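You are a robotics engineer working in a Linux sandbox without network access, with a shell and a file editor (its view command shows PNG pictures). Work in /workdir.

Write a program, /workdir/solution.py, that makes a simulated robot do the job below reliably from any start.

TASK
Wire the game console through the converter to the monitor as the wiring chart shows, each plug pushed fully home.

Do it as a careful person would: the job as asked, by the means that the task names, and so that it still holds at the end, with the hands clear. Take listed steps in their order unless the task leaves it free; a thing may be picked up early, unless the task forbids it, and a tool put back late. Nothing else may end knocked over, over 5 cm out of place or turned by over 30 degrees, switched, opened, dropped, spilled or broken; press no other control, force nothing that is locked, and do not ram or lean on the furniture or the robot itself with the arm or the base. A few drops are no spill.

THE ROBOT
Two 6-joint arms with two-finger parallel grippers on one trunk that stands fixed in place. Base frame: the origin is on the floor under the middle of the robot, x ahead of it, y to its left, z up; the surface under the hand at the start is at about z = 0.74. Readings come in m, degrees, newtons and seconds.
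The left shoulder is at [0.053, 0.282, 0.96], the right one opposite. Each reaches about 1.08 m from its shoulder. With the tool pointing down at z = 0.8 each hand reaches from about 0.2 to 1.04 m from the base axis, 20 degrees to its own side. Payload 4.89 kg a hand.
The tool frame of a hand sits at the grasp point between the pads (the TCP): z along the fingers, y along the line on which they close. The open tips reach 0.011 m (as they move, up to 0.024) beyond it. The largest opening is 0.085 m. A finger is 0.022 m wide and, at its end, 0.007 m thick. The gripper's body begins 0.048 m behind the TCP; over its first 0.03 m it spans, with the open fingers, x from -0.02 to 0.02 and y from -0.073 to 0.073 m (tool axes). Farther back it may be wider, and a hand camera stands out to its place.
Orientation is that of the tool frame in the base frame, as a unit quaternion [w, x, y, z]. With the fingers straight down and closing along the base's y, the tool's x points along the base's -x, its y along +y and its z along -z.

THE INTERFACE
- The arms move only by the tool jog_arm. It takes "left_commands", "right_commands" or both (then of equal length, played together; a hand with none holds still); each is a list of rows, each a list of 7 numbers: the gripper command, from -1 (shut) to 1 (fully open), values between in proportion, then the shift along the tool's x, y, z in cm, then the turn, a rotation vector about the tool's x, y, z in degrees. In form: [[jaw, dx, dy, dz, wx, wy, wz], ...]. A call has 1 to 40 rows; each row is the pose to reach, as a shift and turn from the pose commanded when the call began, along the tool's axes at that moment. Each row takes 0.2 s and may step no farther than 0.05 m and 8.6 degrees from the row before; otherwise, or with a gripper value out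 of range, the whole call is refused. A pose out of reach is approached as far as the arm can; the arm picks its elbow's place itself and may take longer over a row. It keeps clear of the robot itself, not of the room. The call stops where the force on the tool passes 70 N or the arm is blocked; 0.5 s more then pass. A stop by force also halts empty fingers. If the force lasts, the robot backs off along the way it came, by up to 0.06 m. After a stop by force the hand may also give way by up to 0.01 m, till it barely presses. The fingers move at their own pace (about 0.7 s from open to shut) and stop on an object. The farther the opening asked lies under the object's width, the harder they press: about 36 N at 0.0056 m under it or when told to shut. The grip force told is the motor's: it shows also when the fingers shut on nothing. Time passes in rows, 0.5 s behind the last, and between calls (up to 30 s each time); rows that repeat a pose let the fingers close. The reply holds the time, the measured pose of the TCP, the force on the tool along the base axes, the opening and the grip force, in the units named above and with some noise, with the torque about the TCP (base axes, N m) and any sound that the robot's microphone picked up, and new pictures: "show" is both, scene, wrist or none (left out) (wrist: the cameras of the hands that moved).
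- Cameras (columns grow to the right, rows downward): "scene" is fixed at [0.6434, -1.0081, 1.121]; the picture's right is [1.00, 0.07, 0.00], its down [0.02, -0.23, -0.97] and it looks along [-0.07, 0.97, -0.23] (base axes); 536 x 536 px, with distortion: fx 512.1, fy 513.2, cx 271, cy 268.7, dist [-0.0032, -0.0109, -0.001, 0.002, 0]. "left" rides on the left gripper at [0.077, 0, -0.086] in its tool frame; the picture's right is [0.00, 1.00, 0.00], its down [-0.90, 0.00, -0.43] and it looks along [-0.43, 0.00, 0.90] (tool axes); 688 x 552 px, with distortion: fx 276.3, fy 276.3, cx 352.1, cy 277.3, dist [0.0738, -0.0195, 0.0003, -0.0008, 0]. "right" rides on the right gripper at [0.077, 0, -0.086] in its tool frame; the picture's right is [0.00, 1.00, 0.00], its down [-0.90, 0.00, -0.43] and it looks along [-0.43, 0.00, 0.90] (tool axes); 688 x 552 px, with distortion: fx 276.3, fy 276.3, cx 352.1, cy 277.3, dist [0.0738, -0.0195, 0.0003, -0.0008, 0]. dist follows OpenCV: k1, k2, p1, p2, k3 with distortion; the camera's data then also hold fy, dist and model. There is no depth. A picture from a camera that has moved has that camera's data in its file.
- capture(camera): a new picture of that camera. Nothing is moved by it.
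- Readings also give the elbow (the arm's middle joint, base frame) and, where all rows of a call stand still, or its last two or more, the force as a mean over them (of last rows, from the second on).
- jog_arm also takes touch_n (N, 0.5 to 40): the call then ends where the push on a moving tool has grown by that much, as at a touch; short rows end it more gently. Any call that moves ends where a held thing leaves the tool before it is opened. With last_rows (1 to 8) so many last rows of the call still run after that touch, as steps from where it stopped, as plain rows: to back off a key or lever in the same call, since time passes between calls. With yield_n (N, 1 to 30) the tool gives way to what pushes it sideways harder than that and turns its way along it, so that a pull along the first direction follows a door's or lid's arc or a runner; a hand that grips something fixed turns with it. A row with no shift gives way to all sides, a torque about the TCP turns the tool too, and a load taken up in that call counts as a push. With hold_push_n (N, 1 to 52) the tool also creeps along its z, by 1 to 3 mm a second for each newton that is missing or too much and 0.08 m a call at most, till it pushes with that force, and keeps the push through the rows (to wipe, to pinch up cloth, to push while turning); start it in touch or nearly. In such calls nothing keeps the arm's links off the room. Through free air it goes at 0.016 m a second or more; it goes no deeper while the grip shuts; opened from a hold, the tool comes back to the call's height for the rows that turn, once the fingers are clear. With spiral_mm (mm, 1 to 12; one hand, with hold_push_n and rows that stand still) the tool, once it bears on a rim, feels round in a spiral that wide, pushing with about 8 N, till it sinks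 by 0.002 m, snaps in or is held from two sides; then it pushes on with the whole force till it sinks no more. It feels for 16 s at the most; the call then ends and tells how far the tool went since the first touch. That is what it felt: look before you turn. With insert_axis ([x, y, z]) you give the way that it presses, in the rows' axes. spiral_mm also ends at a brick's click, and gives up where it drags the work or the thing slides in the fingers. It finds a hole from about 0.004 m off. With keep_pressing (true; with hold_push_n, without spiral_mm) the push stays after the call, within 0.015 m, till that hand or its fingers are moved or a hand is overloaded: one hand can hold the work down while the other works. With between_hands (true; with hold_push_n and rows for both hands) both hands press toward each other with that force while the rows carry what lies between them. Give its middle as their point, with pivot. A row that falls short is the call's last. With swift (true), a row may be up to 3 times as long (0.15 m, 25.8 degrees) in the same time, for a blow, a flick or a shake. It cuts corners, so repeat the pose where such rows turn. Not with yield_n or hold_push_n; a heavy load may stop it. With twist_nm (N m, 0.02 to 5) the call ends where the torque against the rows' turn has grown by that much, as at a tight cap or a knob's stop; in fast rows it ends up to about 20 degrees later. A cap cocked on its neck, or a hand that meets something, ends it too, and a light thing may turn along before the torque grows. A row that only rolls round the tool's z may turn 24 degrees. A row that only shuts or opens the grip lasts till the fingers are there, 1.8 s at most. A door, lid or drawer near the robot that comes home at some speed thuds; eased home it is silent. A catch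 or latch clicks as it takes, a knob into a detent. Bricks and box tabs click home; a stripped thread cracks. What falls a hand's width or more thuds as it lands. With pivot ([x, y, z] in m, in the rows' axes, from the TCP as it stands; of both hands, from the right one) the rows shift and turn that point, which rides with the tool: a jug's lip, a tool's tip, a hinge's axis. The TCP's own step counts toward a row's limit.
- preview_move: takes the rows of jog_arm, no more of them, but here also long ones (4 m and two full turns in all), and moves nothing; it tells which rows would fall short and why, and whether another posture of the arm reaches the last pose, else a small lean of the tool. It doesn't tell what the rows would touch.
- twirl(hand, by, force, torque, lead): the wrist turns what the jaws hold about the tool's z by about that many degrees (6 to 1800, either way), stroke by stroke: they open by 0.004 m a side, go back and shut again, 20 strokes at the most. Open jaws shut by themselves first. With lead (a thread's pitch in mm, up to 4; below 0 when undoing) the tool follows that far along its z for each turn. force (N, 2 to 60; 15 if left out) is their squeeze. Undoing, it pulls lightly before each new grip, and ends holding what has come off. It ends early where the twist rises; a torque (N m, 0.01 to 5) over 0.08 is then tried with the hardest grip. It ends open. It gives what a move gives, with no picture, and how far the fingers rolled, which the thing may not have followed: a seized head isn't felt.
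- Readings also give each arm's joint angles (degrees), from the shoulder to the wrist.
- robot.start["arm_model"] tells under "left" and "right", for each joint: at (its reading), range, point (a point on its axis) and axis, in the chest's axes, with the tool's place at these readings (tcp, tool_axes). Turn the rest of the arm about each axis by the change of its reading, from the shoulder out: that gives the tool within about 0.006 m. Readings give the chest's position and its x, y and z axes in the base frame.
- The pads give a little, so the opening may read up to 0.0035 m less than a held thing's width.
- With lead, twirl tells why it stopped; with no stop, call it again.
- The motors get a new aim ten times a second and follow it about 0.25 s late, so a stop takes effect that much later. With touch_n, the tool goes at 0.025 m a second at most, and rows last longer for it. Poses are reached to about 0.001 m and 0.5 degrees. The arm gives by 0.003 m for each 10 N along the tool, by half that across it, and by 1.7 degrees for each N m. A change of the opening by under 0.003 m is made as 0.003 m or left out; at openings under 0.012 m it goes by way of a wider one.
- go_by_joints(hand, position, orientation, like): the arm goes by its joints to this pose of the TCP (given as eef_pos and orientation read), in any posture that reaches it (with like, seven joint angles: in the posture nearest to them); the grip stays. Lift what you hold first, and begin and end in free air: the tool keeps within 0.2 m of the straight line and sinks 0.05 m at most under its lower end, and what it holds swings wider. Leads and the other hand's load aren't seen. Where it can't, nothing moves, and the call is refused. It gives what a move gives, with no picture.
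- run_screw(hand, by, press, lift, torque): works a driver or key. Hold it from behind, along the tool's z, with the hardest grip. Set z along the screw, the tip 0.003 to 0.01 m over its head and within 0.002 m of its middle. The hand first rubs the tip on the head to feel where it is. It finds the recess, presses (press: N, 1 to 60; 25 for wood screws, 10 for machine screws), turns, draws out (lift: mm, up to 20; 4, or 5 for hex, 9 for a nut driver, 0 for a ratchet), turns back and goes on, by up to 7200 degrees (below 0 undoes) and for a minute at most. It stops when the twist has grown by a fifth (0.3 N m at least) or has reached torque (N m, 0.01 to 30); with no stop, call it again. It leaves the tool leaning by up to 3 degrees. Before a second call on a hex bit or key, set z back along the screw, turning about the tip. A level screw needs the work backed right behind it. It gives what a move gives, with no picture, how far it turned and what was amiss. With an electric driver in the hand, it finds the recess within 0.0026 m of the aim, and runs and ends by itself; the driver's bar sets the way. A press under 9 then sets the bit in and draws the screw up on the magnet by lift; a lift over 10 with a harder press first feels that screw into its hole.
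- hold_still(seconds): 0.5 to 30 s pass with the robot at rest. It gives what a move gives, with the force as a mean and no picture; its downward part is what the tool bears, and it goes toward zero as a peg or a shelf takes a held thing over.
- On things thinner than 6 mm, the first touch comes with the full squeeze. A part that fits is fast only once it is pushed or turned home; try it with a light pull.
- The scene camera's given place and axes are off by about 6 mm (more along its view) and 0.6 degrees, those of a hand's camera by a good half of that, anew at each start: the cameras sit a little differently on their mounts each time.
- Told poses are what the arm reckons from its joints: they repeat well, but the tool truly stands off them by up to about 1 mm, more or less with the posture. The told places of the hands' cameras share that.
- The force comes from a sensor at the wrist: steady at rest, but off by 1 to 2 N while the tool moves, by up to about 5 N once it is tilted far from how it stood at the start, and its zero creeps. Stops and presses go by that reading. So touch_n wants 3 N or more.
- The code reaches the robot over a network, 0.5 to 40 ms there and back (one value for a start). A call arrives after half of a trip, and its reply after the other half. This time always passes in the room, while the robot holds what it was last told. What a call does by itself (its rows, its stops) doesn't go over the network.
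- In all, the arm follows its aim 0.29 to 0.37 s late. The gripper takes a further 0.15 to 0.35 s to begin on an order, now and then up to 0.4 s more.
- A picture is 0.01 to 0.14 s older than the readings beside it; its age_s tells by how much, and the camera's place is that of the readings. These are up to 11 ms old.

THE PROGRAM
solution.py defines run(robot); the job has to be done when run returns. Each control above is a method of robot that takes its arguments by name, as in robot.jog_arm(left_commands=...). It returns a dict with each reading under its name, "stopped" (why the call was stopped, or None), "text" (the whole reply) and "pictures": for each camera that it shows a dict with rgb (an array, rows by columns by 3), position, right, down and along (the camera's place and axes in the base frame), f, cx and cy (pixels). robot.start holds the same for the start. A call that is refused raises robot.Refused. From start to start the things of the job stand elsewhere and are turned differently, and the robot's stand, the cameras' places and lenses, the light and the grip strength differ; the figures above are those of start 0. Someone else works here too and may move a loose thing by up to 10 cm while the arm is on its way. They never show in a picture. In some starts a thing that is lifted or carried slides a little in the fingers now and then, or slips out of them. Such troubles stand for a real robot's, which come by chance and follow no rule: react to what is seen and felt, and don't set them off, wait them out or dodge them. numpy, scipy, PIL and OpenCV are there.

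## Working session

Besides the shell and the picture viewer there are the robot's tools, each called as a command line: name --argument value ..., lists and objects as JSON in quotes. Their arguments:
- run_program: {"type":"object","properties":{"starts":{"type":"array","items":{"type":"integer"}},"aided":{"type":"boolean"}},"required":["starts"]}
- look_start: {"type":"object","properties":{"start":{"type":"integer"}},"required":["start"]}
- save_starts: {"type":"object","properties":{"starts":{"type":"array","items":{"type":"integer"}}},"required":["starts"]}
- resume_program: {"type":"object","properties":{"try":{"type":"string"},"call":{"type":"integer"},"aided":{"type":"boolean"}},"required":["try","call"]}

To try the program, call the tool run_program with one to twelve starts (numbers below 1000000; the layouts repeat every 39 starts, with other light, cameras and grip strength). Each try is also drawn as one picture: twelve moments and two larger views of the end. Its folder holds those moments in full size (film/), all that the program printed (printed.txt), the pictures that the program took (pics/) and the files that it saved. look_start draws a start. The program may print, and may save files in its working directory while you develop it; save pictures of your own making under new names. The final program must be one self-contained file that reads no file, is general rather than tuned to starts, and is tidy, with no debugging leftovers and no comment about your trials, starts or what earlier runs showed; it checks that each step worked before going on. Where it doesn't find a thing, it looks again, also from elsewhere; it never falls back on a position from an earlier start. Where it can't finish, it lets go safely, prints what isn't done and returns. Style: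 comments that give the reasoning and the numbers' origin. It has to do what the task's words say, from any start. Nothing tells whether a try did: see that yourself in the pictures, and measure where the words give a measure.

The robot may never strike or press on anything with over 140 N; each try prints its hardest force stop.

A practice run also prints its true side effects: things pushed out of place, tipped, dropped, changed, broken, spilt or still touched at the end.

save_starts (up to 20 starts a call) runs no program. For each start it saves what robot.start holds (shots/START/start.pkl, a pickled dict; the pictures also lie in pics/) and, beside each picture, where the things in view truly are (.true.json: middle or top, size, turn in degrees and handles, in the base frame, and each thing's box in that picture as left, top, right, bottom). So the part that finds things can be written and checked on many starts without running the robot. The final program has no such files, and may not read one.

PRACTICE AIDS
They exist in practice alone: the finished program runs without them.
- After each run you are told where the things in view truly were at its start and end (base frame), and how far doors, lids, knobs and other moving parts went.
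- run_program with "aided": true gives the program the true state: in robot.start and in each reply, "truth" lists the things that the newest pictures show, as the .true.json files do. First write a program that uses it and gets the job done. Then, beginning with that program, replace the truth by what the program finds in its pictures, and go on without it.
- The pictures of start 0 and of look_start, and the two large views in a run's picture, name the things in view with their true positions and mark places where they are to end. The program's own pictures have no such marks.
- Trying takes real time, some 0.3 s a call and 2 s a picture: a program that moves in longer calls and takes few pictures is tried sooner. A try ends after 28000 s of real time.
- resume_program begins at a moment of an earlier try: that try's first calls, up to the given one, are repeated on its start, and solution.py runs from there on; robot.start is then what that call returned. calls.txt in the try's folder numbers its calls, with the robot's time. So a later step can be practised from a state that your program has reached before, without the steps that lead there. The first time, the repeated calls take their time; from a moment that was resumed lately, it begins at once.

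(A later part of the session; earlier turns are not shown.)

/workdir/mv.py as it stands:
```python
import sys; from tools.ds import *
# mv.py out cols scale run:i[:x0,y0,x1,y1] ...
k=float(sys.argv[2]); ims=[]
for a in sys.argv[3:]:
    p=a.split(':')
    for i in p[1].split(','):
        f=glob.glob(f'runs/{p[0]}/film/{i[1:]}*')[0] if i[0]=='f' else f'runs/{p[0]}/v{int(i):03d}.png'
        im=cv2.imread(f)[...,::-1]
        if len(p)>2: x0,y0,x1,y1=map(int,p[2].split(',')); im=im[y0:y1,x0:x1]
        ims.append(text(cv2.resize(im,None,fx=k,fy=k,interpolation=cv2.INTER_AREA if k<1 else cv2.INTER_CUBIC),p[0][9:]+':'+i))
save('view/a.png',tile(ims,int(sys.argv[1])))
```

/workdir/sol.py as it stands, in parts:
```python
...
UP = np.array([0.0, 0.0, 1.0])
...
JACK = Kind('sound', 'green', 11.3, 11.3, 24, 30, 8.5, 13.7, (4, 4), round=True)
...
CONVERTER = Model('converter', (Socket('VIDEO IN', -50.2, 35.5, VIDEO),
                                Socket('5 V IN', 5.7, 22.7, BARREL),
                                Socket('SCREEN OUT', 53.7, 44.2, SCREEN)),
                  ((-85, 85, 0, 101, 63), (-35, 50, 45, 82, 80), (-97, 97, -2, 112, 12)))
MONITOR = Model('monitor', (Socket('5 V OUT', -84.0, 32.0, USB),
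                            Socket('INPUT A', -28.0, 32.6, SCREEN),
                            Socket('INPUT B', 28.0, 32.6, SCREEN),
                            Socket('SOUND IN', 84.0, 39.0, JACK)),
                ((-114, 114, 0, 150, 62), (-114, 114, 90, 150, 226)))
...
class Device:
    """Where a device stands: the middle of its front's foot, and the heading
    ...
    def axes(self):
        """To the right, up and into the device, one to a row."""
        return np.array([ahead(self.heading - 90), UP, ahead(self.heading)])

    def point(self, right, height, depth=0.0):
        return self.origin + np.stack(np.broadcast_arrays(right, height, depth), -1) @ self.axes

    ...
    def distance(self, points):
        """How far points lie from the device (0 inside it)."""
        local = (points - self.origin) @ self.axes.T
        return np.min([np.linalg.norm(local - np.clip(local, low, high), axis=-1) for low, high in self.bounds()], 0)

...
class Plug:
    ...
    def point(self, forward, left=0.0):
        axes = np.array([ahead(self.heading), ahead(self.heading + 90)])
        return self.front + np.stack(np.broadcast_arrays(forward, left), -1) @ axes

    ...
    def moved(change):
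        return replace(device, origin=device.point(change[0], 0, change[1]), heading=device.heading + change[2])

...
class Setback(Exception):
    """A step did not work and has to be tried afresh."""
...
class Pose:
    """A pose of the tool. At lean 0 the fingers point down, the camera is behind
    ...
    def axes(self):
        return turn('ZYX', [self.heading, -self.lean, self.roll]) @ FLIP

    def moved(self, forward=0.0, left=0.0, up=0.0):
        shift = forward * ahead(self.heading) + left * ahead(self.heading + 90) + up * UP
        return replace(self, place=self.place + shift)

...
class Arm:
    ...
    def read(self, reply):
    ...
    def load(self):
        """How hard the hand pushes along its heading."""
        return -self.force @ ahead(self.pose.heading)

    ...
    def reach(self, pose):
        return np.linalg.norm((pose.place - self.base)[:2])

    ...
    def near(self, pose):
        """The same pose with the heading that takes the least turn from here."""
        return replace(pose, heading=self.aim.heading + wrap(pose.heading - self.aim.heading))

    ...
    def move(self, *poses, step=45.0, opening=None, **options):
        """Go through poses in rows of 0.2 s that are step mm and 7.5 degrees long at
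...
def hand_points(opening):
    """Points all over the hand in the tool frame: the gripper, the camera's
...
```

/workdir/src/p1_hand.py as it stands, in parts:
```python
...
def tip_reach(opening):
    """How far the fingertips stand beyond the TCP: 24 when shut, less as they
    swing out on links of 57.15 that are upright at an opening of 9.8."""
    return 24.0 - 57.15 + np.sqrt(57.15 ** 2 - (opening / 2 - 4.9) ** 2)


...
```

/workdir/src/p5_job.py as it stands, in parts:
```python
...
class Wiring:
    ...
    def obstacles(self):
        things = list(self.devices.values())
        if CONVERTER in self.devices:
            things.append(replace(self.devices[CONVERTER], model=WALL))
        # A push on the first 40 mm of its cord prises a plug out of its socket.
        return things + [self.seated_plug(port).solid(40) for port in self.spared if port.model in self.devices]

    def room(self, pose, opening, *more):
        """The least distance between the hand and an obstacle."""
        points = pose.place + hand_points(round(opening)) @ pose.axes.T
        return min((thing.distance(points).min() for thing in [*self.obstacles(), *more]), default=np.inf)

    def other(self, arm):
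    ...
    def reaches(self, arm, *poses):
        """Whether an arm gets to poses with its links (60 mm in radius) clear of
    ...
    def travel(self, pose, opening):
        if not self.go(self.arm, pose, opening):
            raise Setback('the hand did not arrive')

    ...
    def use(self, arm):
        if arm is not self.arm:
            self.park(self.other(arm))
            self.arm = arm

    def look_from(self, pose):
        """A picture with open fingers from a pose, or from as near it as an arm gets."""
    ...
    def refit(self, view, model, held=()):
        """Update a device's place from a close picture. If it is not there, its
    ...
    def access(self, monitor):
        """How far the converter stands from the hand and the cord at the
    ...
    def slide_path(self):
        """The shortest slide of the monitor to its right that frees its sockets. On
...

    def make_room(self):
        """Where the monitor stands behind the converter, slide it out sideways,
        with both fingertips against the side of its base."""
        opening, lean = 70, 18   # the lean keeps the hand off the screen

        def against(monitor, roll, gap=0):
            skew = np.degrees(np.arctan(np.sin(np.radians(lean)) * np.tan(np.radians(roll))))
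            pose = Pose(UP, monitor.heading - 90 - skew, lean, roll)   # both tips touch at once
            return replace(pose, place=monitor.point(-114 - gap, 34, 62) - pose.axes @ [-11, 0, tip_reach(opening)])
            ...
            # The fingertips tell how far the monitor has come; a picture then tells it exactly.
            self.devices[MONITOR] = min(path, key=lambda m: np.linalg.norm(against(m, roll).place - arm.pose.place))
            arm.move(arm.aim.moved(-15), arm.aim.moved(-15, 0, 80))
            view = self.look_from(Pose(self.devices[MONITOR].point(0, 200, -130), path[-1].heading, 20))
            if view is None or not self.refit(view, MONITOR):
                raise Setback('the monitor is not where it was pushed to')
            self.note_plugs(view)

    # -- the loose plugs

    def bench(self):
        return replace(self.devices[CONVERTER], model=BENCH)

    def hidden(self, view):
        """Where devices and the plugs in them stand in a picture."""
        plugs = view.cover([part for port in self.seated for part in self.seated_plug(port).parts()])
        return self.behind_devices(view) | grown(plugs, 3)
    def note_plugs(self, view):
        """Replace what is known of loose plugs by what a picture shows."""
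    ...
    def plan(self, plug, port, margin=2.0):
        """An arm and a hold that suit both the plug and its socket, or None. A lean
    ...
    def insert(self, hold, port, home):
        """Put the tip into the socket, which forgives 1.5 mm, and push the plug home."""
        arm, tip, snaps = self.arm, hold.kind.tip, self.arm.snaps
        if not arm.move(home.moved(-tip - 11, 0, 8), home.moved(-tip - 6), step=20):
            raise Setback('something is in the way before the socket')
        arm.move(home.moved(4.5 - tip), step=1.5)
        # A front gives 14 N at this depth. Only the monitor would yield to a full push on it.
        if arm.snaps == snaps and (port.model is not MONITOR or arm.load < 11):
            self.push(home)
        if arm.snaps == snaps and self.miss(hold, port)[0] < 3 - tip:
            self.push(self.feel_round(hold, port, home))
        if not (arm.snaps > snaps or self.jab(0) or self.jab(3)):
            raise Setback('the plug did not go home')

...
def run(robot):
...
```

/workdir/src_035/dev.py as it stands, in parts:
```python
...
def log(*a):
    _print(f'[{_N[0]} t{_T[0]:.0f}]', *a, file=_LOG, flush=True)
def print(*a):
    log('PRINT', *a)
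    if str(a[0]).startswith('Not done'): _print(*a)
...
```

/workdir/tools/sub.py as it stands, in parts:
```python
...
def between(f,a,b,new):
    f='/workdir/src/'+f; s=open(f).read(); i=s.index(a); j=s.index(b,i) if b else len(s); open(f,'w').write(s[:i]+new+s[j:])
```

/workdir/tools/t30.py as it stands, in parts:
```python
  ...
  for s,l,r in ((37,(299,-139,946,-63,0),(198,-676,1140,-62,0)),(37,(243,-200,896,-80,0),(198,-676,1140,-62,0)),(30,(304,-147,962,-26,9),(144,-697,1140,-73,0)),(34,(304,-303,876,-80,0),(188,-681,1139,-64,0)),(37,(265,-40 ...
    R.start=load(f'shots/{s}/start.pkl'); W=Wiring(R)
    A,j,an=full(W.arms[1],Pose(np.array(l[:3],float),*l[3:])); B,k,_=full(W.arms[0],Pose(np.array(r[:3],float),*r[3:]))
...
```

View /workdir/view/a.png

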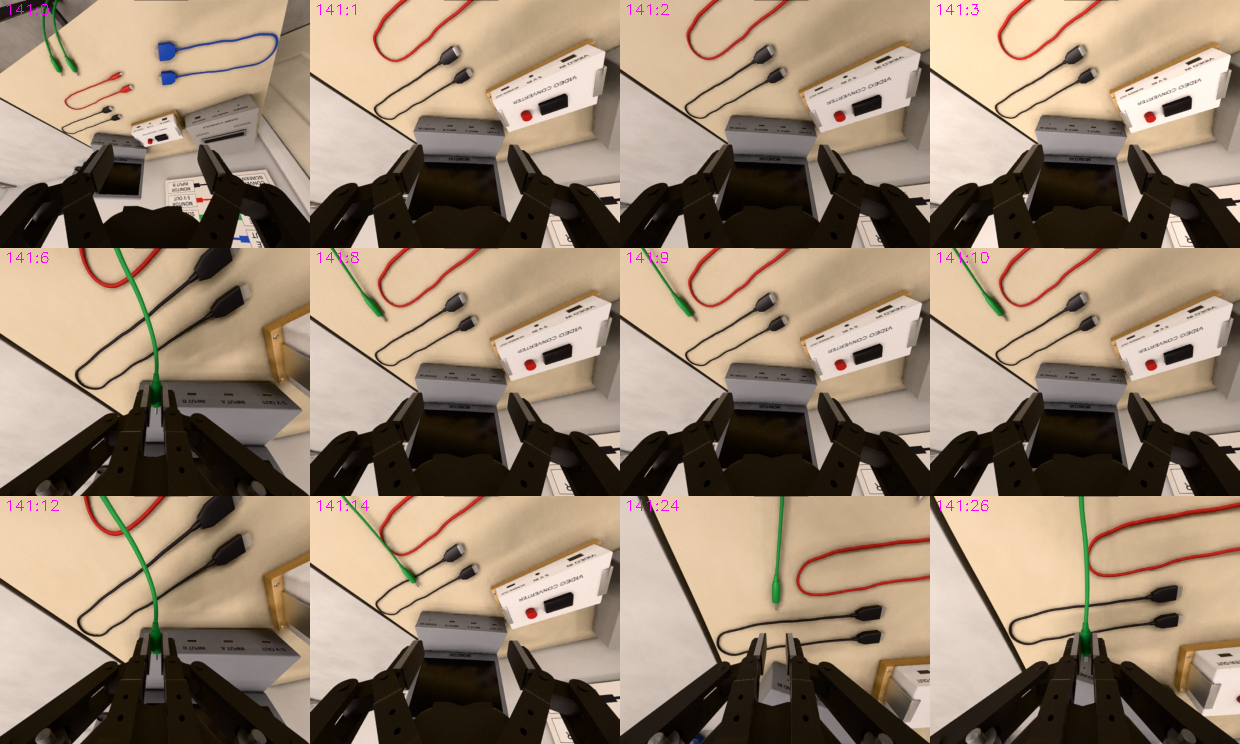

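```bash
cd /workdir && ./lg 037_start141 4 24 150; ./lg 037_start141 141 156 190; grep -n "touch_n\|38" runs/037_start141/calls.txt | sed -n 2,4p | cut -c1-400; grep -h "T38\|'touch_n': 38" runs/0{2[1-9],3}*/log.txt | sed -E "s/\{'touch_n': 38.0\}//; s/the force on the tool changed by/TOUCH/" | cut -c1-130 | grep -v "l18.[01] F\|l17.9 F"| head -20; python mv.py 2 1 037_start141:f01,f02
```

```text
[4] r 13 P[335,-511,1138.5] h-18.4 l0.1 F [-0,0,-0.2] w 85.1 
[5] l 18 P[896,87,854.2] h-83.9 l17.9 F [-0,-1,-0.5] w 70.5 
[6] l 8 T8 P[895,87,784.2] h-83.9 l17.9 F [-0,-1,-0.2] w 70.5 
[7] l 16 T38 P[902,67,784.7] h-83.2 l17.3 F [-0,-0,0.2] w 66.3 TOUCH
[8] l 4 P[899,82,864.9] h-83.3 l17.5 F [0,-0,0.0] w 70.9 
[9] l 2 P[338,504,1140.1] h16.8 l0.0 F [0,0,0.1] w 85.1 
[10] l 2 P[338,504,1140.1] h16.8 l0.0 F [0,0,0.1] w 85.1 
[11] l 18 P[338,504,1140.1] h16.8 l0.0 F [0,0,0.1] w 85.1 
[12] r 15 P[733,-92,940.3] h15.2 l19.9 F [0,0,0.6] w 85.1 
[13] VIEW 1 look_from
[13] refit <monitor [861,-71.9] h9.2 s0.95 v0.73> -> True <monitor [863,-75.7] h10.3 s0.97 v1.00>
[13] note_plugs -> (<screen [737,-90.5] h135 s0.90> <screen [707,-122.6] h136 s0.89>)
[13] slide_path -> (<monitor [863,-75.7] h10.3 s0.97 v1.00> <monitor [870,-107.7] h16.3 s0.97 v1.00>)
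[14] r 16 P[895,74,854.5] h-89.7 l17.8 F [-0,0,0.8] w 70.5 
[15] r 9 T8 P[895,73,784.3] h-89.7 l17.8 F [-0,0,1.9] w 70.5 
[16] r 13 T38 P[897,62,784.8] h-90.1 l17.7 F [-3,1,0.9] w 69.9 TOUCH
[17] r 4 P[897,77,864.8] h-89.7 l17.6 F [-0,0,1.3] w 70.5 
[18] r 17 P[736,-99,939.6] h16.2 l20.0 F [0,0,0.4] w 85.1 
[19] VIEW 2 look_from
[19] refit <monitor [863,-75.7] h10.3 s0.97 v1.00> -> True <monitor [863,-76.4] h10.5 s0.97 v1.00>
[19] note_plugs -> (<screen [737,-90.8] h136 s0.91> <screen [707,-122.6] h135 s0.90>)
[19] slide_path -> (<monitor [863,-76.4] h10.5 s0.97 v1.00> <monitor [871,-108.5] h16.5 s0.97 v1.00>)
[20] r 16 P[893,72,853.1] h-89.5 l18.0 F [0,0,1.6] w 70.5 
[21] r 8 T8 P[894,72,783.7] h-89.3 l18.0 F [-0,0,1.2] w 70.5 
[22] r 13 T38 P[895,62,784.9] h-90.9 l17.9 F [-4,1,0.9] w 69.9 TOUCH
[23] r 4 P[895,76,865.5] h-90.5 l17.8 F [-0,-0,0.8] w 70.5 
[24] r 17 P[736,-101,939.9] h16.7 l19.9 F [1,1,0.7] w 85.1 
[141] r 4 P[825,-114,824.6] h35.7 l-0.3 F [-0,0,-0.1] w 21.3 
[141] lay_down -> None
[141] PRINT monitor SOUND IN: the converter is in the way
[141] slide_path -> (<monitor [863,-80.2] h11.0 s0.96 v0.78> <monitor [871,-112.2] h17.0 s0.96 v0.78>)
[142] r 20 P[892,70,853.1] h-89.2 l17.8 F [-0,0,0.8] w 70.9 
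[143] r 8 T8 P[892,69,783.3] h-89.1 l17.8 F [-0,0,1.2] w 70.9 
[144] r 13 T38 P[893,62,785.5] h-93.1 l17.9 F [-5,3,2.2] w 70.5 TOUCH
[145] r 4 P[893,77,864.9] h-92.3 l17.8 F [-0,0,1.1] w 70.9 
[146] r 18 P[737,-106,939.7] h17.2 l20.1 F [1,0,0.3] w 85.1 
[147] VIEW 27 look_from
[147] refit <monitor [863,-80.2] h11.0 s0.96 v0.78> -> True <monitor [863,-80.2] h11.0 s0.97 v1.00>
[147] note_plugs -> (<sound [834,-99.8] h43 s0.95> <screen [711,-126.6] h135 s0.91> <screen [736,-90.5] h136 s0.90>)
[147] slide_path -> (<monitor [863,-80.2] h11.0 s0.97 v1.00> <monitor [871,-112.1] h17.0 s0.97 v1.00>)
[148] r 16 P[892,69,852.7] h-89.0 l18.1 F [-0,0,1.3] w 70.5 
[149] r 8 T8 P[892,69,783.1] h-88.9 l18.1 F [-0,0,1.2] w 70.5 
[150] r 13 T38 P[892,62,786.2] h-93.5 l18.0 F [-3,2,2.3] w 69.9 TOUCH
[151] r 4 P[893,77,865.7] h-92.3 l17.9 F [-0,0,1.2] w 70.5 
[152] r 18 P[738,-107,938.7] h17.5 l20.0 F [1,0,0.1] w 85.1 
[153] VIEW 28 look_from
[153] refit <monitor [863,-80.2] h11.0 s0.97 v1.00> -> True <monitor [863,-80.8] h11.0 s0.97 v1.00>
[153] note_plugs -> (<sound [834,-100.5] h42 s0.95> <screen [737,-90.6] h135 s0.90> <screen [711,-126.7] h135 s0.90>)
[153] slide_path -> (<monitor [863,-80.8] h11.0 s0.97 v1.00> <monitor [872,-114.5] h18.5 s0.97 v1.00>)
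[154] r 2 P[335,-511,1139.7] h-18.4 l-0.0 F [0,-0,-0.1] w 85.1 
[155] r 2 P[335,-511,1139.7] h-18.4 l-0.0 F [0,-0,-0.1] w 85.1 
[156] r 15 P[335,-511,1139.7] h-18.4 l-0.0 F [0,-0,-0.1] w 85.1 
128:128 338.5 s jog_arm
138:138 367.5 s jog_arm
143:143 380.6 s jog_arm
[13 t47]   jog l 31  P[896.8, -54.3, 785.9] h-113.3 l17.5 F [0.0, -0.1, -0.6] w 70.7 TOUCH as much as was asked; the commanded p  
[27 t89]   jog l 10  P[873.7, -80.3, 786.2] h-106.1 l17.2 F [-17.8, -1.3, 2.7] w 71.5   
[6 t24]   jog r 21  P[890.1, 112.7, 783.6] h-50.3 l17.6 F [-16.9, -2.5, -1.4] w 71.5   
[6 t23]   jog r 17  P[700.7, -451.4, 786.2] h-95.2 l17.7 F [-17.9, 1.5, 2.7] w 69.2   
[6 t23]   jog r 18  P[698.5, -457.4, 783.8] h-95.1 l17.7 F [-15.7, -1.1, 0.2] w 71.2   
[6 t20]   jog r 17  P[702.6, -414.7, 785.0] h-95.8 l17.6 F [1.3, -1.1, 0.0] w 71.9 TOUCH as much as was asked; the commanded p  
[7 t26]   jog l 26  P[950.4, 121.2, 784.5] h-69.8 l17.6 F [0.9, -0.2, 1.3] w 70.4 TOUCH as much as was asked; the commanded p  
[13 t46]   jog l 20  P[967.1, 60.1, 787.7] h-65.7 l17.3 F [-19.3, -3.2, 6.6] w 67.2   
[7 t33]   jog l 31  P[882.2, -80.1, 786.5] h-112.2 l17.2 F [-23.8, 13.0, 0.7] w 67.6   
[7 t27]   jog l 16  P[896.8, 35.9, 785.7] h-78.3 l17.1 F [-16.7, -0.8, 1.3] w 71.7   
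[6 t25]   jog r 21  P[892.1, 113.6, 785.1] h-50.0 l17.5 F [-18.6, -1.2, 0.2] w 69.2   
[7 t30]   jog l 16  P[902.3, 67.6, 784.7] h-83.2 l17.3 F [-0.4, -0.7, 0.2] w 66.3 TOUCH as much as was asked; the commanded p  
[16 t53]   jog r 13  P[897.1, 62.7, 784.8] h-90.1 l17.7 F [-3.3, 1.2, 0.9] w 69.9 TOUCH as much as was asked; the commanded p  
[114 t312]   jog r 14  P[892.8, 62.8, 786.4] h-92.8 l17.8 F [-6.3, 3.5, 2.3] w 69.5 TOUCH as much as was asked; the commanded p  
[159 t424]   jog l 14  P[889.1, 31.5, 786.4] h-74.8 l17.3 F [-19.4, -4.0, 4.4] w 67.6   
[12 t50]   jog r 19  P[881.2, 101.1, 785.9] h-50.4 l17.7 F [-17.2, -5.5, 1.9] w 65.9   
[6 t25]   jog r 18  P[698.7, -451.7, 784.3] h-94.8 l17.3 F [2.4, -1.3, 0.7] w 65.3 TOUCH as much as was asked; the commanded p  
```

View /workdir/view/a.png

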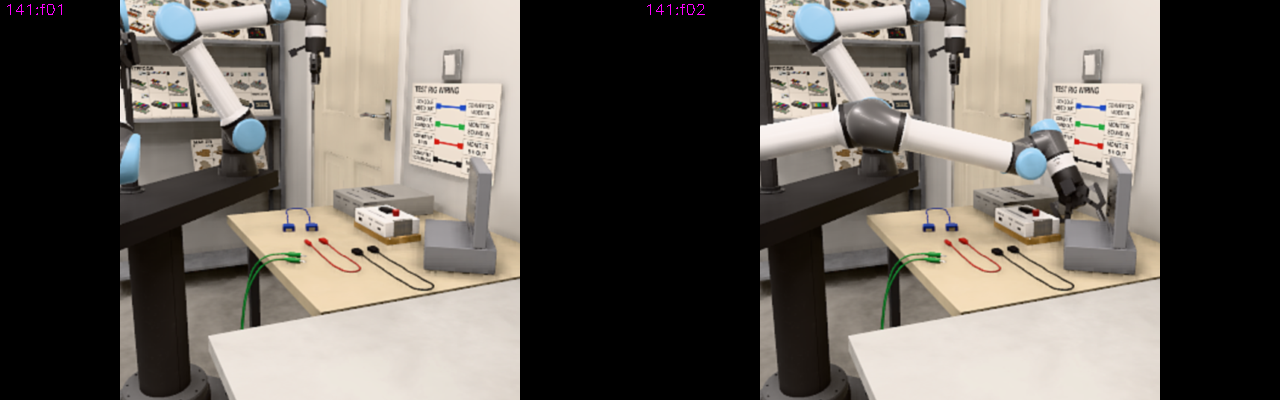

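```bash
cd /workdir && cat > /tmp/mr.py <<'E'
import sys,re,glob; sys.path.insert(0,'/workdir/tools'); from ds import *
from types import SimpleNamespace as NS
seen=set()
for f in sorted(glob.glob('runs/0[23]*/log.txt')):
    T=open(f).read(); run=f.split('/')[1]; s=int(run.split('start')[1])%39
    c=re.search(r'<converter \[(.*?), (.*?)\] h(\S+)',T)
    ms=list(re.finditer(r'slide_path +-> \(<monitor \[(.*?), (.*?)\] h(\S+).*?\n(.*?)(?=refit|PRINT)',T,re.S))
    for m in ms[:2]:
        if not c or s==34: continue
        J=Wiring(NS(start=load(f'shots/{s}/start.pkl')))
        D=lambda M,m:Device(M,np.array([float(m[1]),float(m[2]),740]),float(m[3]),1)
        J.devices={CONVERTER:D(CONVERTER,c),MONITOR:D(MONITOR,m)}
        path=J.slide_path(); key=(s,round(float(m[2])/10))
        if key in seen: continue
        seen.add(key)
        p=re.search(r"jog (\w) \d+ \{'touch_n': 38.0\}.*?w \S+ (.{0,9})",m[4])
        print(run,s,f'h{float(m[3]):.0f} n{len(path)}',p and p.groups(),end=' ')
        for depth,opening in ((62,70),(80,70),(80,40)):
            lean=18
            def against(monitor, roll, gap=0):
                skew = np.degrees(np.arctan(np.sin(np.radians(lean)) * np.tan(np.radians(roll))))
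                pose = Pose(UP, monitor.heading - 90 - skew, lean, roll)
                return replace(pose, place=monitor.point(-114 - gap, 34, depth) - pose.axes @ [-11, 0, tip_reach(opening)])
            print(f'\n   d{depth} o{opening}',end=' ')
            for arm,roll in itertools.product(J.arms,(0,10,20,30)):
                st=against(path[0],roll,12)
                if J.reaches(arm,st,st.moved(up=70),against(path[-1],roll)):
                    cl=min(J.devices[CONVERTER].distance(q.place+hand_points(opening)@q.axes.T).min() for q in [against(k,roll,-3) for k in path])
                    print(f'{arm.side[0]}{roll}:{J.room(st,opening):.0f}/{cl:.0f}',end=' ')
        print()
E
python /tmp/mr.py
```

```text
021_start14 14 h-19 n26 ('l', 'the force') 
   d62 o70 l20:12/0 l30:12/0 
   d80 o70 l20:12/11 l30:12/0 
   d80 o40 l20:12/20 l30:12/6 
021_start14 14 h-19 n8 ('r', 'the force') 
   d62 o70 r30:3/0 l20:12/0 l30:3/0 
   d80 o70 l20:12/11 l30:12/0 
   d80 o40 l20:12/20 l30:12/6 
021_start20 20 h48 n18 ('r', '  ') 
   d62 o70 r20:9/10 r30:0/0 l20:9/10 l30:0/0 
   d80 o70 r30:12/14 l30:12/14 
   d80 o40 r30:12/14 l30:12/14 
021_start30 30 h-1 n13 ('r', '  ') 
   d62 o70 r20:12/10 r30:2/0 
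   d80 o70 r30:12/14 
   d80 o40 r30:12/16 
028_start108 30 h1 n8 ('r', '  ') 
   d62 o70 r20:8/9 r30:0/0 
   d80 o70 r30:12/13 
   d80 o40 r30:12/14 
028_start44 5 h20 n18 ('l', 'the force') 
   d62 o70 l10:12/0 l20:12/0 l30:12/0 
   d80 o70 l20:12/9 l30:12/0 
   d80 o40 l20:12/18 l30:12/5 
028_start44 5 h23 n14 ('l', '  ') 
   d62 o70 l10:12/0 l20:12/0 l30:12/0 
   d80 o70 l20:12/9 l30:12/0 
   d80 o40 l20:12/18 l30:12/5 
028_start63 24 h9 n9 ('l', '  ') 
   d62 o70 l10:12/0 l20:12/0 l30:12/0 
   d80 o70 l20:12/4 l30:12/0 
   d80 o40 l20:12/13 l30:12/1 
037_start141 24 h10 n6 ('r', 'the force') 
   d62 o70 r30:5/0 l10:12/0 l20:11/0 l30:5/0 
   d80 o70 l20:12/2 l30:12/0 
   d80 o40 l20:12/12 l30:12/0 
037_start142 25 h39 n12 ('r', '  ') 
   d62 o70 r20:12/4 r30:9/0 l10:12/12 l20:12/4 l30:9/0 
   d80 o70 r30:12/9 l20:12/20 l30:12/9 
   d80 o40 r30:12/12 l20:12/28 l30:12/12 
```

```bash
cd /workdir && cat > /tmp/e2.py <<'E'
import sys; sys.path.insert(0,'/workdir')
from tools.sub import *
F='p5_job.py'
sub(F,'''    def room(self, pose, opening, *more):
        """The least distance between the hand and an obstacle."""
        points = pose.place + hand_points(round(opening)) @ pose.axes.T
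        return min((thing.distance(points).min() for thing in [*self.obstacles(), *more]), default=np.inf)
''','''    def room(self, pose, opening, *more, but=None):
        """The least distance between the hand and an obstacle."""
        points = pose.place + hand_points(round(opening)) @ pose.axes.T
        things = [thing for thing in [*self.obstacles(), *more] if thing.model is not but]
        return min((thing.distance(points).min() for thing in things), default=np.inf)
''')
between(F,'    def make_room(self):','    # -- the loose plugs','''    def plan_slide(self, path):
        """The arm, the opening and the poses that push the monitor furthest along a path with
        both fingertips against the side of its base; the first pose is 12 mm short of it.
        The lean keeps the hand off the screen, and a roll lengthens the reach."""
        plans, lean = [], 18
        for (depth, opening), roll, arm in itertools.product(((62, 70), (75, 70), (70, 40), (80, 40)),
                                                             (0, 10, 20, 30), self.arms):
            skew = np.degrees(np.arctan(np.sin(np.radians(lean)) * np.tan(np.radians(roll))))   # both tips touch

            def against(monitor, gap):
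                pose = Pose(UP, monitor.heading - 90 - skew, lean, roll)
                tips = monitor.point(-114 - gap, 40, depth)
                return replace(pose, place=tips - pose.axes @ [-11, 0, tip_reach(opening)])

            def clear(pose):
                return self.room(pose, opening, but=MONITOR) > 4 and self.reaches(arm, pose)

            start = against(path[0], 12)
            if self.room(start, opening) > 4 and clear(start) and clear(start.moved(up=70)):
                plans.append((arm, opening, [start, *itertools.takewhile(clear, (against(m, -3) for m in path))]))
                if len(plans[-1][2]) > len(path):
                    break
        return max(plans, key=lambda plan: len(plan[2]), default=(None, None, []))

    def make_room(self):
        """Where the monitor stands behind the converter, slide it out sideways."""
        for _ in range(4):
            if self.access(self.devices[MONITOR]) > 3:
                return
            path = self.slide_path()
            arm, opening, poses = self.plan_slide(path)
            if len(poses) < 3:
                self.devices[MONITOR].score = 0.0   # it may have been seen amiss
                raise Setback('the hand cannot get beside the monitor')
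            self.use(arm)
            self.travel(poses[0].moved(up=70), opening)
            if arm.move(arm.near(poses[0]), step=10, touch_n=8):
                arm.move(*map(arm.near, poses[1:]), step=4, touch_n=38)
            # The fingertips tell how far the monitor has come; a picture then tells it exactly.
            self.devices[MONITOR] = path[np.argmin([np.linalg.norm(p.place - arm.pose.place) for p in poses[1:]])]
            arm.move(arm.aim.moved(-15), arm.aim.moved(-15, 0, 80))
            view = self.look_from(Pose(self.devices[MONITOR].point(0, 200, -130), path[-1].heading, 20))
            if view is None or not self.refit(view, MONITOR):
                raise Setback('the monitor is not where it was pushed to')
            self.note_plugs(view)

''')
E
python /tmp/e2.py && ./build.sh src/dev.py && python - <<'E'
s=open('/tmp/mr.py').read()
s=s[:s.index("        for depth,opening")]+'''        import time; t=time.time(); a,o,P=J.plan_slide(path)
        print('->',a and a.side,o,len(P)-1,P and (P[0].roll,np.round((P[0].place+P[0].axes@[-11,0,tip_reach(o)]-path[0].origin)@path[0].axes.T)),f'{time.time()-t:.1f}s')
'''
open('/tmp/mr2.py','w').write(s)
E
python /tmp/mr2.py
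```

```text
021_start14 14 h-19 n26 ('l', 'the force') -> left 40 26 (20, array([-126.,   40.,   70.])) 0.3s
021_start14 14 h-19 n8 ('r', 'the force') -> left 70 8 (20, array([-126.,   40.,   75.])) 0.1s
021_start20 20 h48 n18 ('r', '  ') -> right 70 18 (20, array([-126.,   40.,   62.])) 0.1s
021_start30 30 h-1 n13 ('r', '  ') -> right 70 13 (20, array([-126.,   40.,   62.])) 0.1s
028_start108 30 h1 n8 ('r', '  ') -> right 70 8 (20, array([-126.,   40.,   62.])) 0.0s
028_start44 5 h20 n18 ('l', 'the force') -> left 70 18 (20, array([-126.,   40.,   75.])) 0.1s
028_start44 5 h23 n14 ('l', '  ') -> left 40 14 (20, array([-126.,   40.,   70.])) 0.2s
028_start63 24 h9 n9 ('l', '  ') -> left 40 9 (20, array([-126.,   40.,   70.])) 0.1s
037_start141 24 h10 n6 ('r', 'the force') -> left 40 6 (10, array([-126.,   40.,   70.])) 0.1s
037_start142 25 h39 n12 ('r', '  ') -> left 70 12 (10, array([-126.,   40.,   62.])) 0.0s
```

```bash
cd /workdir && ./lg 037_start150 114 150 170 | grep -v "note_plugs\|VIEW"; python mv.py 3 0.6 037_start150:18,19,21,22,23,24
```

```text
[114] r 4 P[722,-25,855.8] h44.7 l0.7 F [-0,0,-0.6] w 30.7 
[114] next_port -> monitor 5 V OUT
[115] r 6 P[590,-82,1009.9] h45.1 l9.9 F [0,0,-0.1] w 85.3 
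[117] r 10 P[619,44,832.6] h102.2 l0.1 F [-0,0,0.2] w 27.3 
[118] clutter <flat power [623,24.7] h103 s0.91> 59
[118] plan_fetch -> (right P[639,-48,763.9] h100.3 l0.0 4.00 [-20,-66,0.0])
[119] r 7 P[639,-48,779.9] h100.3 l-0.1 F [-0,-0,1.2] w 14.3 
[120] r 5 T7 P[640,-47,769.7] h100.3 l0.2 F [-0,0,2.8] w 14.3 TOUCH
[121] r 3 P[640,-47,828.4] h100.3 l0.0 F [-0,0,-0.6] w 14.3 
[122] r 6 P[618,44,832.1] h103.0 l-0.2 F [0,0,0.7] w 27.3 
[123] clutter <flat power [624,28.3] h104 s0.91> 61
[123] plan_fetch -> (right P[642,-64,763.9] h91.7 l0.0 4.00 [-19,-67,0.0])
[124] r 7 P[643,-64,779.3] h91.9 l-0.0 F [0,0,1.0] w 14.3 
[125] r 5 T7 P[643,-64,767.2] h91.9 l0.1 F [-0,0,7.1] w 14.3 
[126] r 3 P[642,-64,823.8] h91.6 l-0.1 F [-0,0,-0.3] w 14.3 
[127] r 6 P[619,47,831.9] h104.0 l-0.2 F [-0,0,0.3] w 27.3 
[128] clutter <flat power [624,28.5] h104 s0.91> 58
[128] plan_fetch -> (right P[643,-63,763.9] h92.0 l0.0 4.00 [-19,-67,0.0])
[129] r 7 P[643,-63,779.8] h92.1 l0.2 F [-0,0,0.5] w 14.3 
[130] r 5 T7 P[644,-63,768.0] h92.1 l0.4 F [0,0,2.1] w 14.3 TOUCH
[131] r 3 P[644,-63,827.5] h92.1 l0.3 F [-0,-0,-0.4] w 14.3 
[132] r 6 P[619,47,832.3] h104.1 l0.1 F [-0,0,0.1] w 27.3 
[133] clutter <flat power [624,28.8] h104 s0.90> 58
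[133] plan_fetch -> (right P[644,-33,768.4] h57.5 l-15.0 15.25 [-19,-67,0.0])
[134] r 11 P[645,-33,783.8] h57.7 l-14.9 F [-0,-0,-0.3] w 24.5 
[135] r 5 T7 P[644,-33,768.0] h57.7 l-14.9 F [-0,-0,-0.3] w 24.5 
[136] r 1 P[645,-33,768.5] h57.1 l-14.9 F [-0,-0,0.2] w 2.5 
[137] r 9 T7 P[643,-38,778.9] h57.2 l-15.0 F [-3,-0,-0.7] w 2.5 TOUCH
[138] r 4 T6 P[643,-37,768.6] h57.2 l-14.8 F [-2,0,2.6] w 2.5 
[139] r 1 P[643,-37,769.6] h57.1 l-14.8 F [-1,0,4.3] w 25.1 
[140] r 4 P[641,-40,827.4] h57.2 l-14.8 F [-0,-0,-1.0] w 25.1 
[141] r 10 P[618,43,831.7] h104.1 l-0.1 F [-0,0,0.0] w 28.5 
[143] r 6 P[661,-4,832.3] h86.1 l-0.0 F [-0,0,-0.2] w 28.5 
[144] clutter <flat power [663,25.3] h85 s0.78> 30
[144] plan_fetch -> (right P[654,-48,763.9] h81.7 l0.0 4.00 [-30,-84,0.0])
[145] r 5 P[654,-48,779.5] h82.0 l0.0 F [-0,0,0.0] w 14.3 
[146] r 5 T7 P[655,-48,766.5] h82.0 l0.2 F [-1,1,6.6] w 14.3 
[147] r 1 P[654,-48,764.9] h82.0 l0.2 F [-0,1,3.7] w 2.8 
[148] r 11 T7 P[624,-132,773.9] h82.0 l0.2 F [0,0,-0.2] w 2.8 
[149] r 4 T6 P[624,-132,765.2] h82.0 l0.2 F [0,1,4.0] w 2.8 
[150] r 1 P[624,-132,763.9] h82.0 l0.2 F [-0,0,0.8] w 13.9 
```

View /workdir/view/a.png

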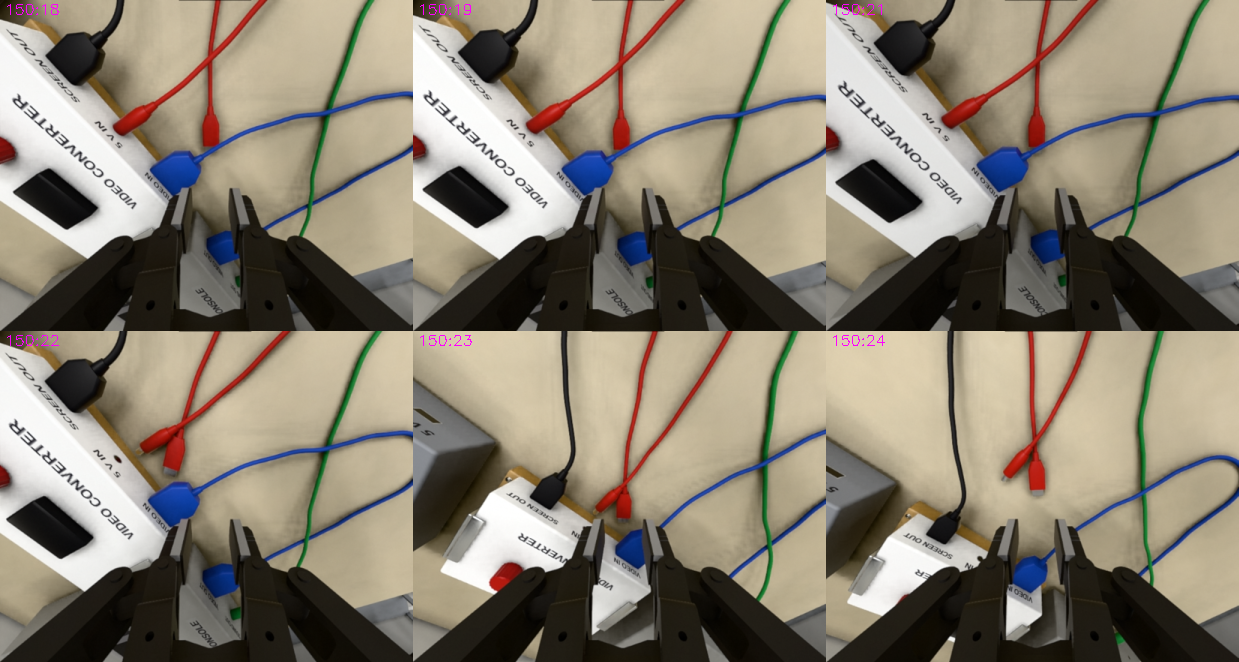

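```bash
cd /workdir && for r in 145 149 143 150; do echo == $r; n=$(grep -m1 -n "push  -> False" runs/037_start$r/log.txt | sed -E 's/.*\[([0-9]+) t.*/\1/'); ./lg 037_start$r $((n-9)) $((n+7)) 140 | grep -v "note_plugs\|VIEW\|clutter"; done
```

```text
== 145
[45] r 5 P[701,-194,783.5] h-3.1 l0.1 F [-0,0,0.1] w 20.8 
[46] r 5 T7 P[700,-193,768.0] h-3.1 l0.1 F [0,0,0.8] w 20.8 
[47] r 1 P[700,-193,768.0] h-3.1 l0.1 F [0,0,1.0] w 11.6 
[48] r 10 T25 P[701,-194,766.0] h-3.1 l0.5 F [-0,-0,3.0] w 11.6 TOUCH
[48] pick -> H(sound l0 [-15,-0,20.5])
[49] r 3 T7 P[701,-193,824.6] h-3.1 l0.3 F [0,0,-1.0] w 11.6 
[50] r 10 T7 P[527,98,839.3] h43.6 l11.5 F [0,0,-0.2] w 11.6 
[51] offset -> (0.46 0.58 0.07)
[51] refit <console [570,128.1] h43.6 s0.97 v1.00> -> True <console [570,128.1] h43.6 s0.98 v0.73>
[51] aim_at -> P[554,123,794.8] h43.6 l0.0
[52] r 4 P[539,109,794.9] h43.6 l-0.3 F [0,-0,0.3] w 11.2 
[53] r 9 P[544,114,794.8] h43.5 l-0.7 F [-11,-0,2.3] w 11.2 
[54] r 13 T25 P[554,125,793.7] h44.1 l-0.3 F [-20,0,3.3] w 11.6 
[54] push -> False
[55] r 2 P[554,124,793.5] h43.9 l0.7 F [-2,-0,0.0] w 11.6 
[56] r 2 P[554,124,793.6] h43.9 l0.7 F [-2,0,0.1] w 11.6 
[57] r 2 P[560,130,792.8] h44.0 l0.1 F [-17,0,0.5] w 11.6 
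[57] jab -> False
[58] r 2 P[560,130,793.5] h44.0 l0.5 F [-5,1,-1.0] w 11.6 
[59] r 2 P[560,130,791.9] h44.0 l0.9 F [-3,0,1.2] w 11.6 
[60] r 2 P[566,137,791.1] h44.0 l0.2 F [-19,0,2.7] w 11.6 
[60] jab -> False
[61] r 2 P[566,136,791.0] h44.0 l0.7 F [-3,0,-0.6] w 11.6 
== 149
[119] r 6 P[607,-43,782.9] h131.0 l0.3 F [-0,-0,0.2] w 30.7 
[120] r 5 T7 P[607,-43,767.7] h131.0 l0.2 F [0,0,0.3] w 30.7 
[121] r 1 P[607,-43,767.7] h131.0 l0.2 F [-0,0,0.2] w 20.8 
[122] r 10 T25 P[607,-43,767.6] h131.0 l0.2 F [-0,-0,1.1] w 20.8 TOUCH
[122] pick -> H(screen l0 [-15,-0,22.2])
[123] r 3 T7 P[607,-43,824.8] h131.0 l0.3 F [-0,0,-0.9] w 20.8 
[124] r 14 T7 P[667,-11,841.4] h44.5 l12.0 F [-0,0,-0.2] w 21.1 
[125] offset -> (0.59 -0.53 -0.31)
[125] refit <converter [662,58.5] h44.5 s0.93 v0.49> -> True <converter [662,59.8] h45.3 s0.91 v0.44>
[125] aim_at -> P[689,11,796.5] h45.3 l0.0
[126] r 4 P[679,1,796.2] h45.5 l0.3 F [0,0,-0.1] w 21.1 
[127] r 8 P[683,5,796.3] h45.3 l-0.9 F [-16,1,3.4] w 21.1 
[128] r 9 T25 P[688,10,793.2] h45.4 l-1.0 F [-31,0,0.9] w 21.1 
[128] push -> False
[129] r 2 P[688,9,795.2] h45.0 l0.6 F [-4,-1,-1.5] w 21.1 
[130] r 2 P[688,9,795.2] h45.0 l0.8 F [-2,-1,-2.7] w 21.1 
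[131] r 2 P[692,12,793.3] h45.0 l-0.5 F [-31,-2,0.6] w 21.1 
[131] jab -> False
[132] r 2 P[692,12,793.1] h45.0 l0.5 F [-2,-4,-5.3] w 21.1 
[133] r 2 P[692,12,793.0] h45.0 l0.7 F [-2,-3,0.1] w 21.1 
[134] r 2 P[692,12,793.2] h45.0 l-0.4 F [-48,-1,8.8] w 21.1 
[134] jab -> False
[135] r 2 P[692,12,793.0] h45.0 l0.7 F [-3,-4,0.8] w 20.8 
== 143
[36] r 7 P[464,-23,784.1] h-53.1 l10.1 F [-0,0,0.5] w 20.7 
[37] r 5 T7 P[464,-23,768.1] h-53.1 l10.1 F [-0,0,0.7] w 20.7 
[38] r 1 P[464,-23,768.1] h-53.1 l10.1 F [-0,0,0.9] w 11.5 
[39] r 10 T25 P[464,-23,766.9] h-53.2 l10.5 F [0,2,1.5] w 11.5 TOUCH
[39] pick -> H(sound l10 [-14,-0,24.4])
[40] r 3 T7 P[464,-23,824.5] h-52.7 l10.0 F [0,0,-0.3] w 11.5 
[41] r 10 T7 P[649,251,840.1] h-3.4 l11.8 F [0,0,-0.4] w 11.5 
[42] offset -> (0.46 -1.23 0.33)
[42] refit <console [703,241.2] h-3.4 s0.97 v1.00> -> True <console [703,241.1] h-3.4 s0.98 v0.73>
[42] aim_at -> P[685,250,795.7] h-3.4 l10.0
[43] r 4 P[665,250,795.2] h-3.3 l9.8 F [0,0,0.5] w 11.5 
[44] r 8 P[673,251,796.1] h-3.3 l9.6 F [-4,0,1.8] w 11.5 
[45] r 13 T25 P[679,251,796.5] h-3.3 l10.1 F [-0,1,0.6] w 11.5 TOUCH
[45] push -> False
[46] r 2 P[679,251,796.2] h-3.3 l10.7 F [2,2,1.9] w 11.5 
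[47] r 2 P[681,251,796.1] h-3.2 l9.5 F [-25,-3,4.8] w 11.5 
[47] jab -> False
[48] r 2 P[681,251,795.7] h-3.2 l10.2 F [-10,0,2.8] w 11.5 
[49] r 2 P[681,251,795.6] h-3.2 l10.6 F [-7,0,5.8] w 11.5 
[50] r 2 P[689,251,794.7] h-3.1 l9.6 F [-24,-3,6.9] w 11.5 {'heard': 'snap'} 
[50] jab -> True
[51] r 2 P[689,251,794.4] h-3.1 l10.4 F [-6,0,5.2] w 11.5 
[52] r 1 P[688,251,794.3] h-3.0 l10.5 F [0,0,0.3] w 21.5 
== 150
[55] r 5 P[594,-194,783.1] h-9.6 l-0.0 F [-0,0,0.2] w 21.7 
[56] r 5 T7 P[594,-194,768.1] h-10.3 l0.1 F [0,-0,-0.2] w 21.7 
[57] r 1 P[594,-194,768.1] h-10.3 l0.1 F [-0,-0,0.1] w 11.5 
[58] r 10 T25 P[594,-194,766.4] h-10.3 l0.3 F [-0,0,-0.1] w 11.5 TOUCH
[58] pick -> H(sound l0 [-14,-0,20.8])
[59] r 3 T7 P[593,-194,825.2] h-10.3 l0.0 F [-0,-0,-0.5] w 11.5 
[60] r 11 T7 P[511,157,840.9] h41.6 l11.9 F [-0,0,0.1] w 11.5 
[61] offset -> (0.47 0.27 0.31)
[61] refit <console [556,185.3] h41.4 s0.97 v0.46> -> True <console [556,185.8] h41.6 s0.94 v0.62>
[61] aim_at -> P[539,182,795.1] h41.6 l0.0
[62] r 4 P[524,168,796.2] h41.9 l0.0 F [-0,-0,0.1] w 11.5 
[63] r 9 P[532,175,795.2] h41.4 l-0.3 F [-2,-1,-0.9] w 11.5 
[64] r 13 T25 P[535,179,794.6] h41.4 l-0.1 F [-1,-0,-0.6] w 11.5 TOUCH
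[64] push -> False
[65] r 2 P[535,178,794.3] h41.9 l0.7 F [-0,-0,-3.8] w 11.5 
[66] r 2 P[541,183,794.2] h41.9 l-0.1 F [-20,-1,-1.8] w 11.5 {'heard': 'snap'} 
[66] jab -> True
[67] r 2 P[541,183,794.0] h41.8 l0.5 F [-3,0,-5.0] w 11.5 
[68] r 1 P[541,183,794.0] h41.8 l0.5 F [-1,-0,0.3] w 21.1 
[69] r 4 P[539,181,855.8] h41.6 l0.9 F [0,0,-0.3] w 21.1 
[69] next_port -> converter VIDEO IN
[70] r 14 P[479,36,831.4] h-44.9 l0.0 F [0,0,-0.1] w 44.0 
[71] approach -> (<video [468,52.1] h-33 s0.95> H(video l0 [-15,0,19.0]))
```

```bash
cd /workdir && cat > /tmp/ins.py <<'E'
import re,glob,collections,numpy as np
S=collections.defaultdict(list)
for f in sorted(glob.glob('runs/03[5-9]*/log.txt')+glob.glob('runs/04*/log.txt')+glob.glob('runs/028*/log.txt')+glob.glob('runs/02[1-4]*/log.txt')):
    L=open(f).read().split('\n'); port=None
    for i,l in enumerate(L):
        m=re.search(r'next_port +-> (.*)',l)
        if m: port=m[1]
        m=re.search(r'aim_at +-> P\[(.*?), (.*?), (.*?)\] h(\S+)',l)
        if m and i+3<len(L):
            q=re.search(r'P\[(.*?), (.*?), (.*?)\].* F \[(.*?),',L[i+2])
            if not q: continue
            h=np.radians(float(m[4])); d=(float(q[1])-float(m[1]))*np.cos(h)+(float(q[2])-float(m[2]))*np.sin(h)
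            rest=[]
            for k in L[i+2:i+24]:
                if 'next_port' in k or 'lay_down' in k: break
                if 'spiral' in k: rest.append('S')
                if 'push ' in k and '->' in k: rest.append('P' if 'True' in k else 'p')
                if 'jab ' in k: rest.append('J' if 'True' in k else 'j')
            S[port].append((round(-float(q[4])),round(d,1),''.join(rest)))
for k in S:
    a=S[k]; print(k,len(a),'ok loads',np.percentile([x[0] for x in a if x[2] in('P','')],[0,25,50,75,90,100]),'n>=9',sum(x[0]>=9 for x in a if x[2] in('P','')),'\n    ',[x for x in a if x[2] not in('P','')])
E
python /tmp/ins.py
```

```text
monitor SOUND IN 57 ok loads [2. 3. 4. 4. 5. 7.] n>=9 0 
     [(3, np.float64(-10.5), 'pjj'), (11, np.float64(-13.1), 'Spjj')]
converter VIDEO IN 67 ok loads [ 6.    8.25 10.   11.   11.   12.  ] n>=9 49 
     [(11, np.float64(-4.9), 'SP')]
console VIDEO OUT 59 ok loads [ 5.   8.   9.  10.  10.3 16. ] n>=9 33 
     [(13, np.float64(-5.5), 'SpjJ')]
console SOUND OUT 55 ok loads [1. 2. 3. 4. 5. 6.] n>=9 0 
     [(3, np.float64(-9.9), 'pJ'), (5, np.float64(-11.2), 'pjJ'), (11, np.float64(-13.5), 'pjj'), (2, np.float64(-10.0), 'pJ')]
monitor INPUT B 57 ok loads [4. 6. 7. 7. 8. 8.] n>=9 0 
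     [(13, np.float64(-8.1), 'S')]
monitor 5 V OUT 59 ok loads [ 4.  6.  7.  8.  8. 10.] n>=9 5 
     []
converter SCREEN OUT 63 ok loads [ 5.   6.   6.5  8.   9.  10. ] n>=9 7 
     [(10, np.float64(-6.8), 'pjj'), (7, np.float64(-6.2), 'pjj'), (5, np.float64(-5.6), 'pjj'), (9, np.float64(-6.2), 'pjj'), (16, np.float64(-8.3), 'pjj')]
converter 5 V IN 59 ok loads [3.   5.25 6.   7.   8.   8.  ] n>=9 0 
     [(11, np.float64(-8.4), 'SP')]Traceback (most recent call last):
  File "/tmp/ins.py", line 21, in <module>
    a=S[k]; print(k,len(a),'ok loads',np.percentile([x[0] for x in a if x[2] in('P','')],[0,25,50,75,90,100]),'n>=9',sum(x[0]>=9 for x in a if x[2] in('P','')),'\n    ',[x for x in a if x[2] not in('P','')])
                                      ~~~~~~~~~~~~~^^^^^^^^^^^^^^^^^^^^^^^^^^^^^^^^^^^^^^^^^^^^^^^^^^^^^^^^^^
    return _quantile_unchecked(
        a, q, axis, out, overwrite_input, method, keepdims, weights)
    return _ureduce(a,
                    func=_quantile_ureduce_func,
    ...<5 lines>...
                    overwrite_input=overwrite_input,
                    method=method)
    r = func(a, **kwargs)
    result = _quantile(arr,
                       quantiles=q,
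    ...<2 lines>...
                       out=out,
                       weights=wgt)
    slices_having_nans = np.isnan(arr[-1, ...])
                                  ~~~^^^^^^^^^
IndexError: index -1 is out of bounds for axis 0 with size 0
```

```bash
cd /workdir && cat > /tmp/e3.py <<'E'
import sys; sys.path.insert(0,'/workdir')
from tools.sub import *
F='p5_job.py'
sub(F,'''        # A front gives 14 N at this depth. Only the monitor would yield to a full push on it.
        if arm.snaps == snaps and (port.model is not MONITOR or arm.load < 11):
''','''        # At this depth a tip that has met the front bears 11 to 16 N. A full push often slips a wide
        # tip in from there, but not the thin jack, and it would shove the light monitor along.
        if arm.snaps == snaps and arm.load < (9 if hold.kind is JACK else 11 if port.model is MONITOR else np.inf):
''')
E
python /tmp/e3.py && ./build.sh src/dev.py
```

```text
(no output)
```

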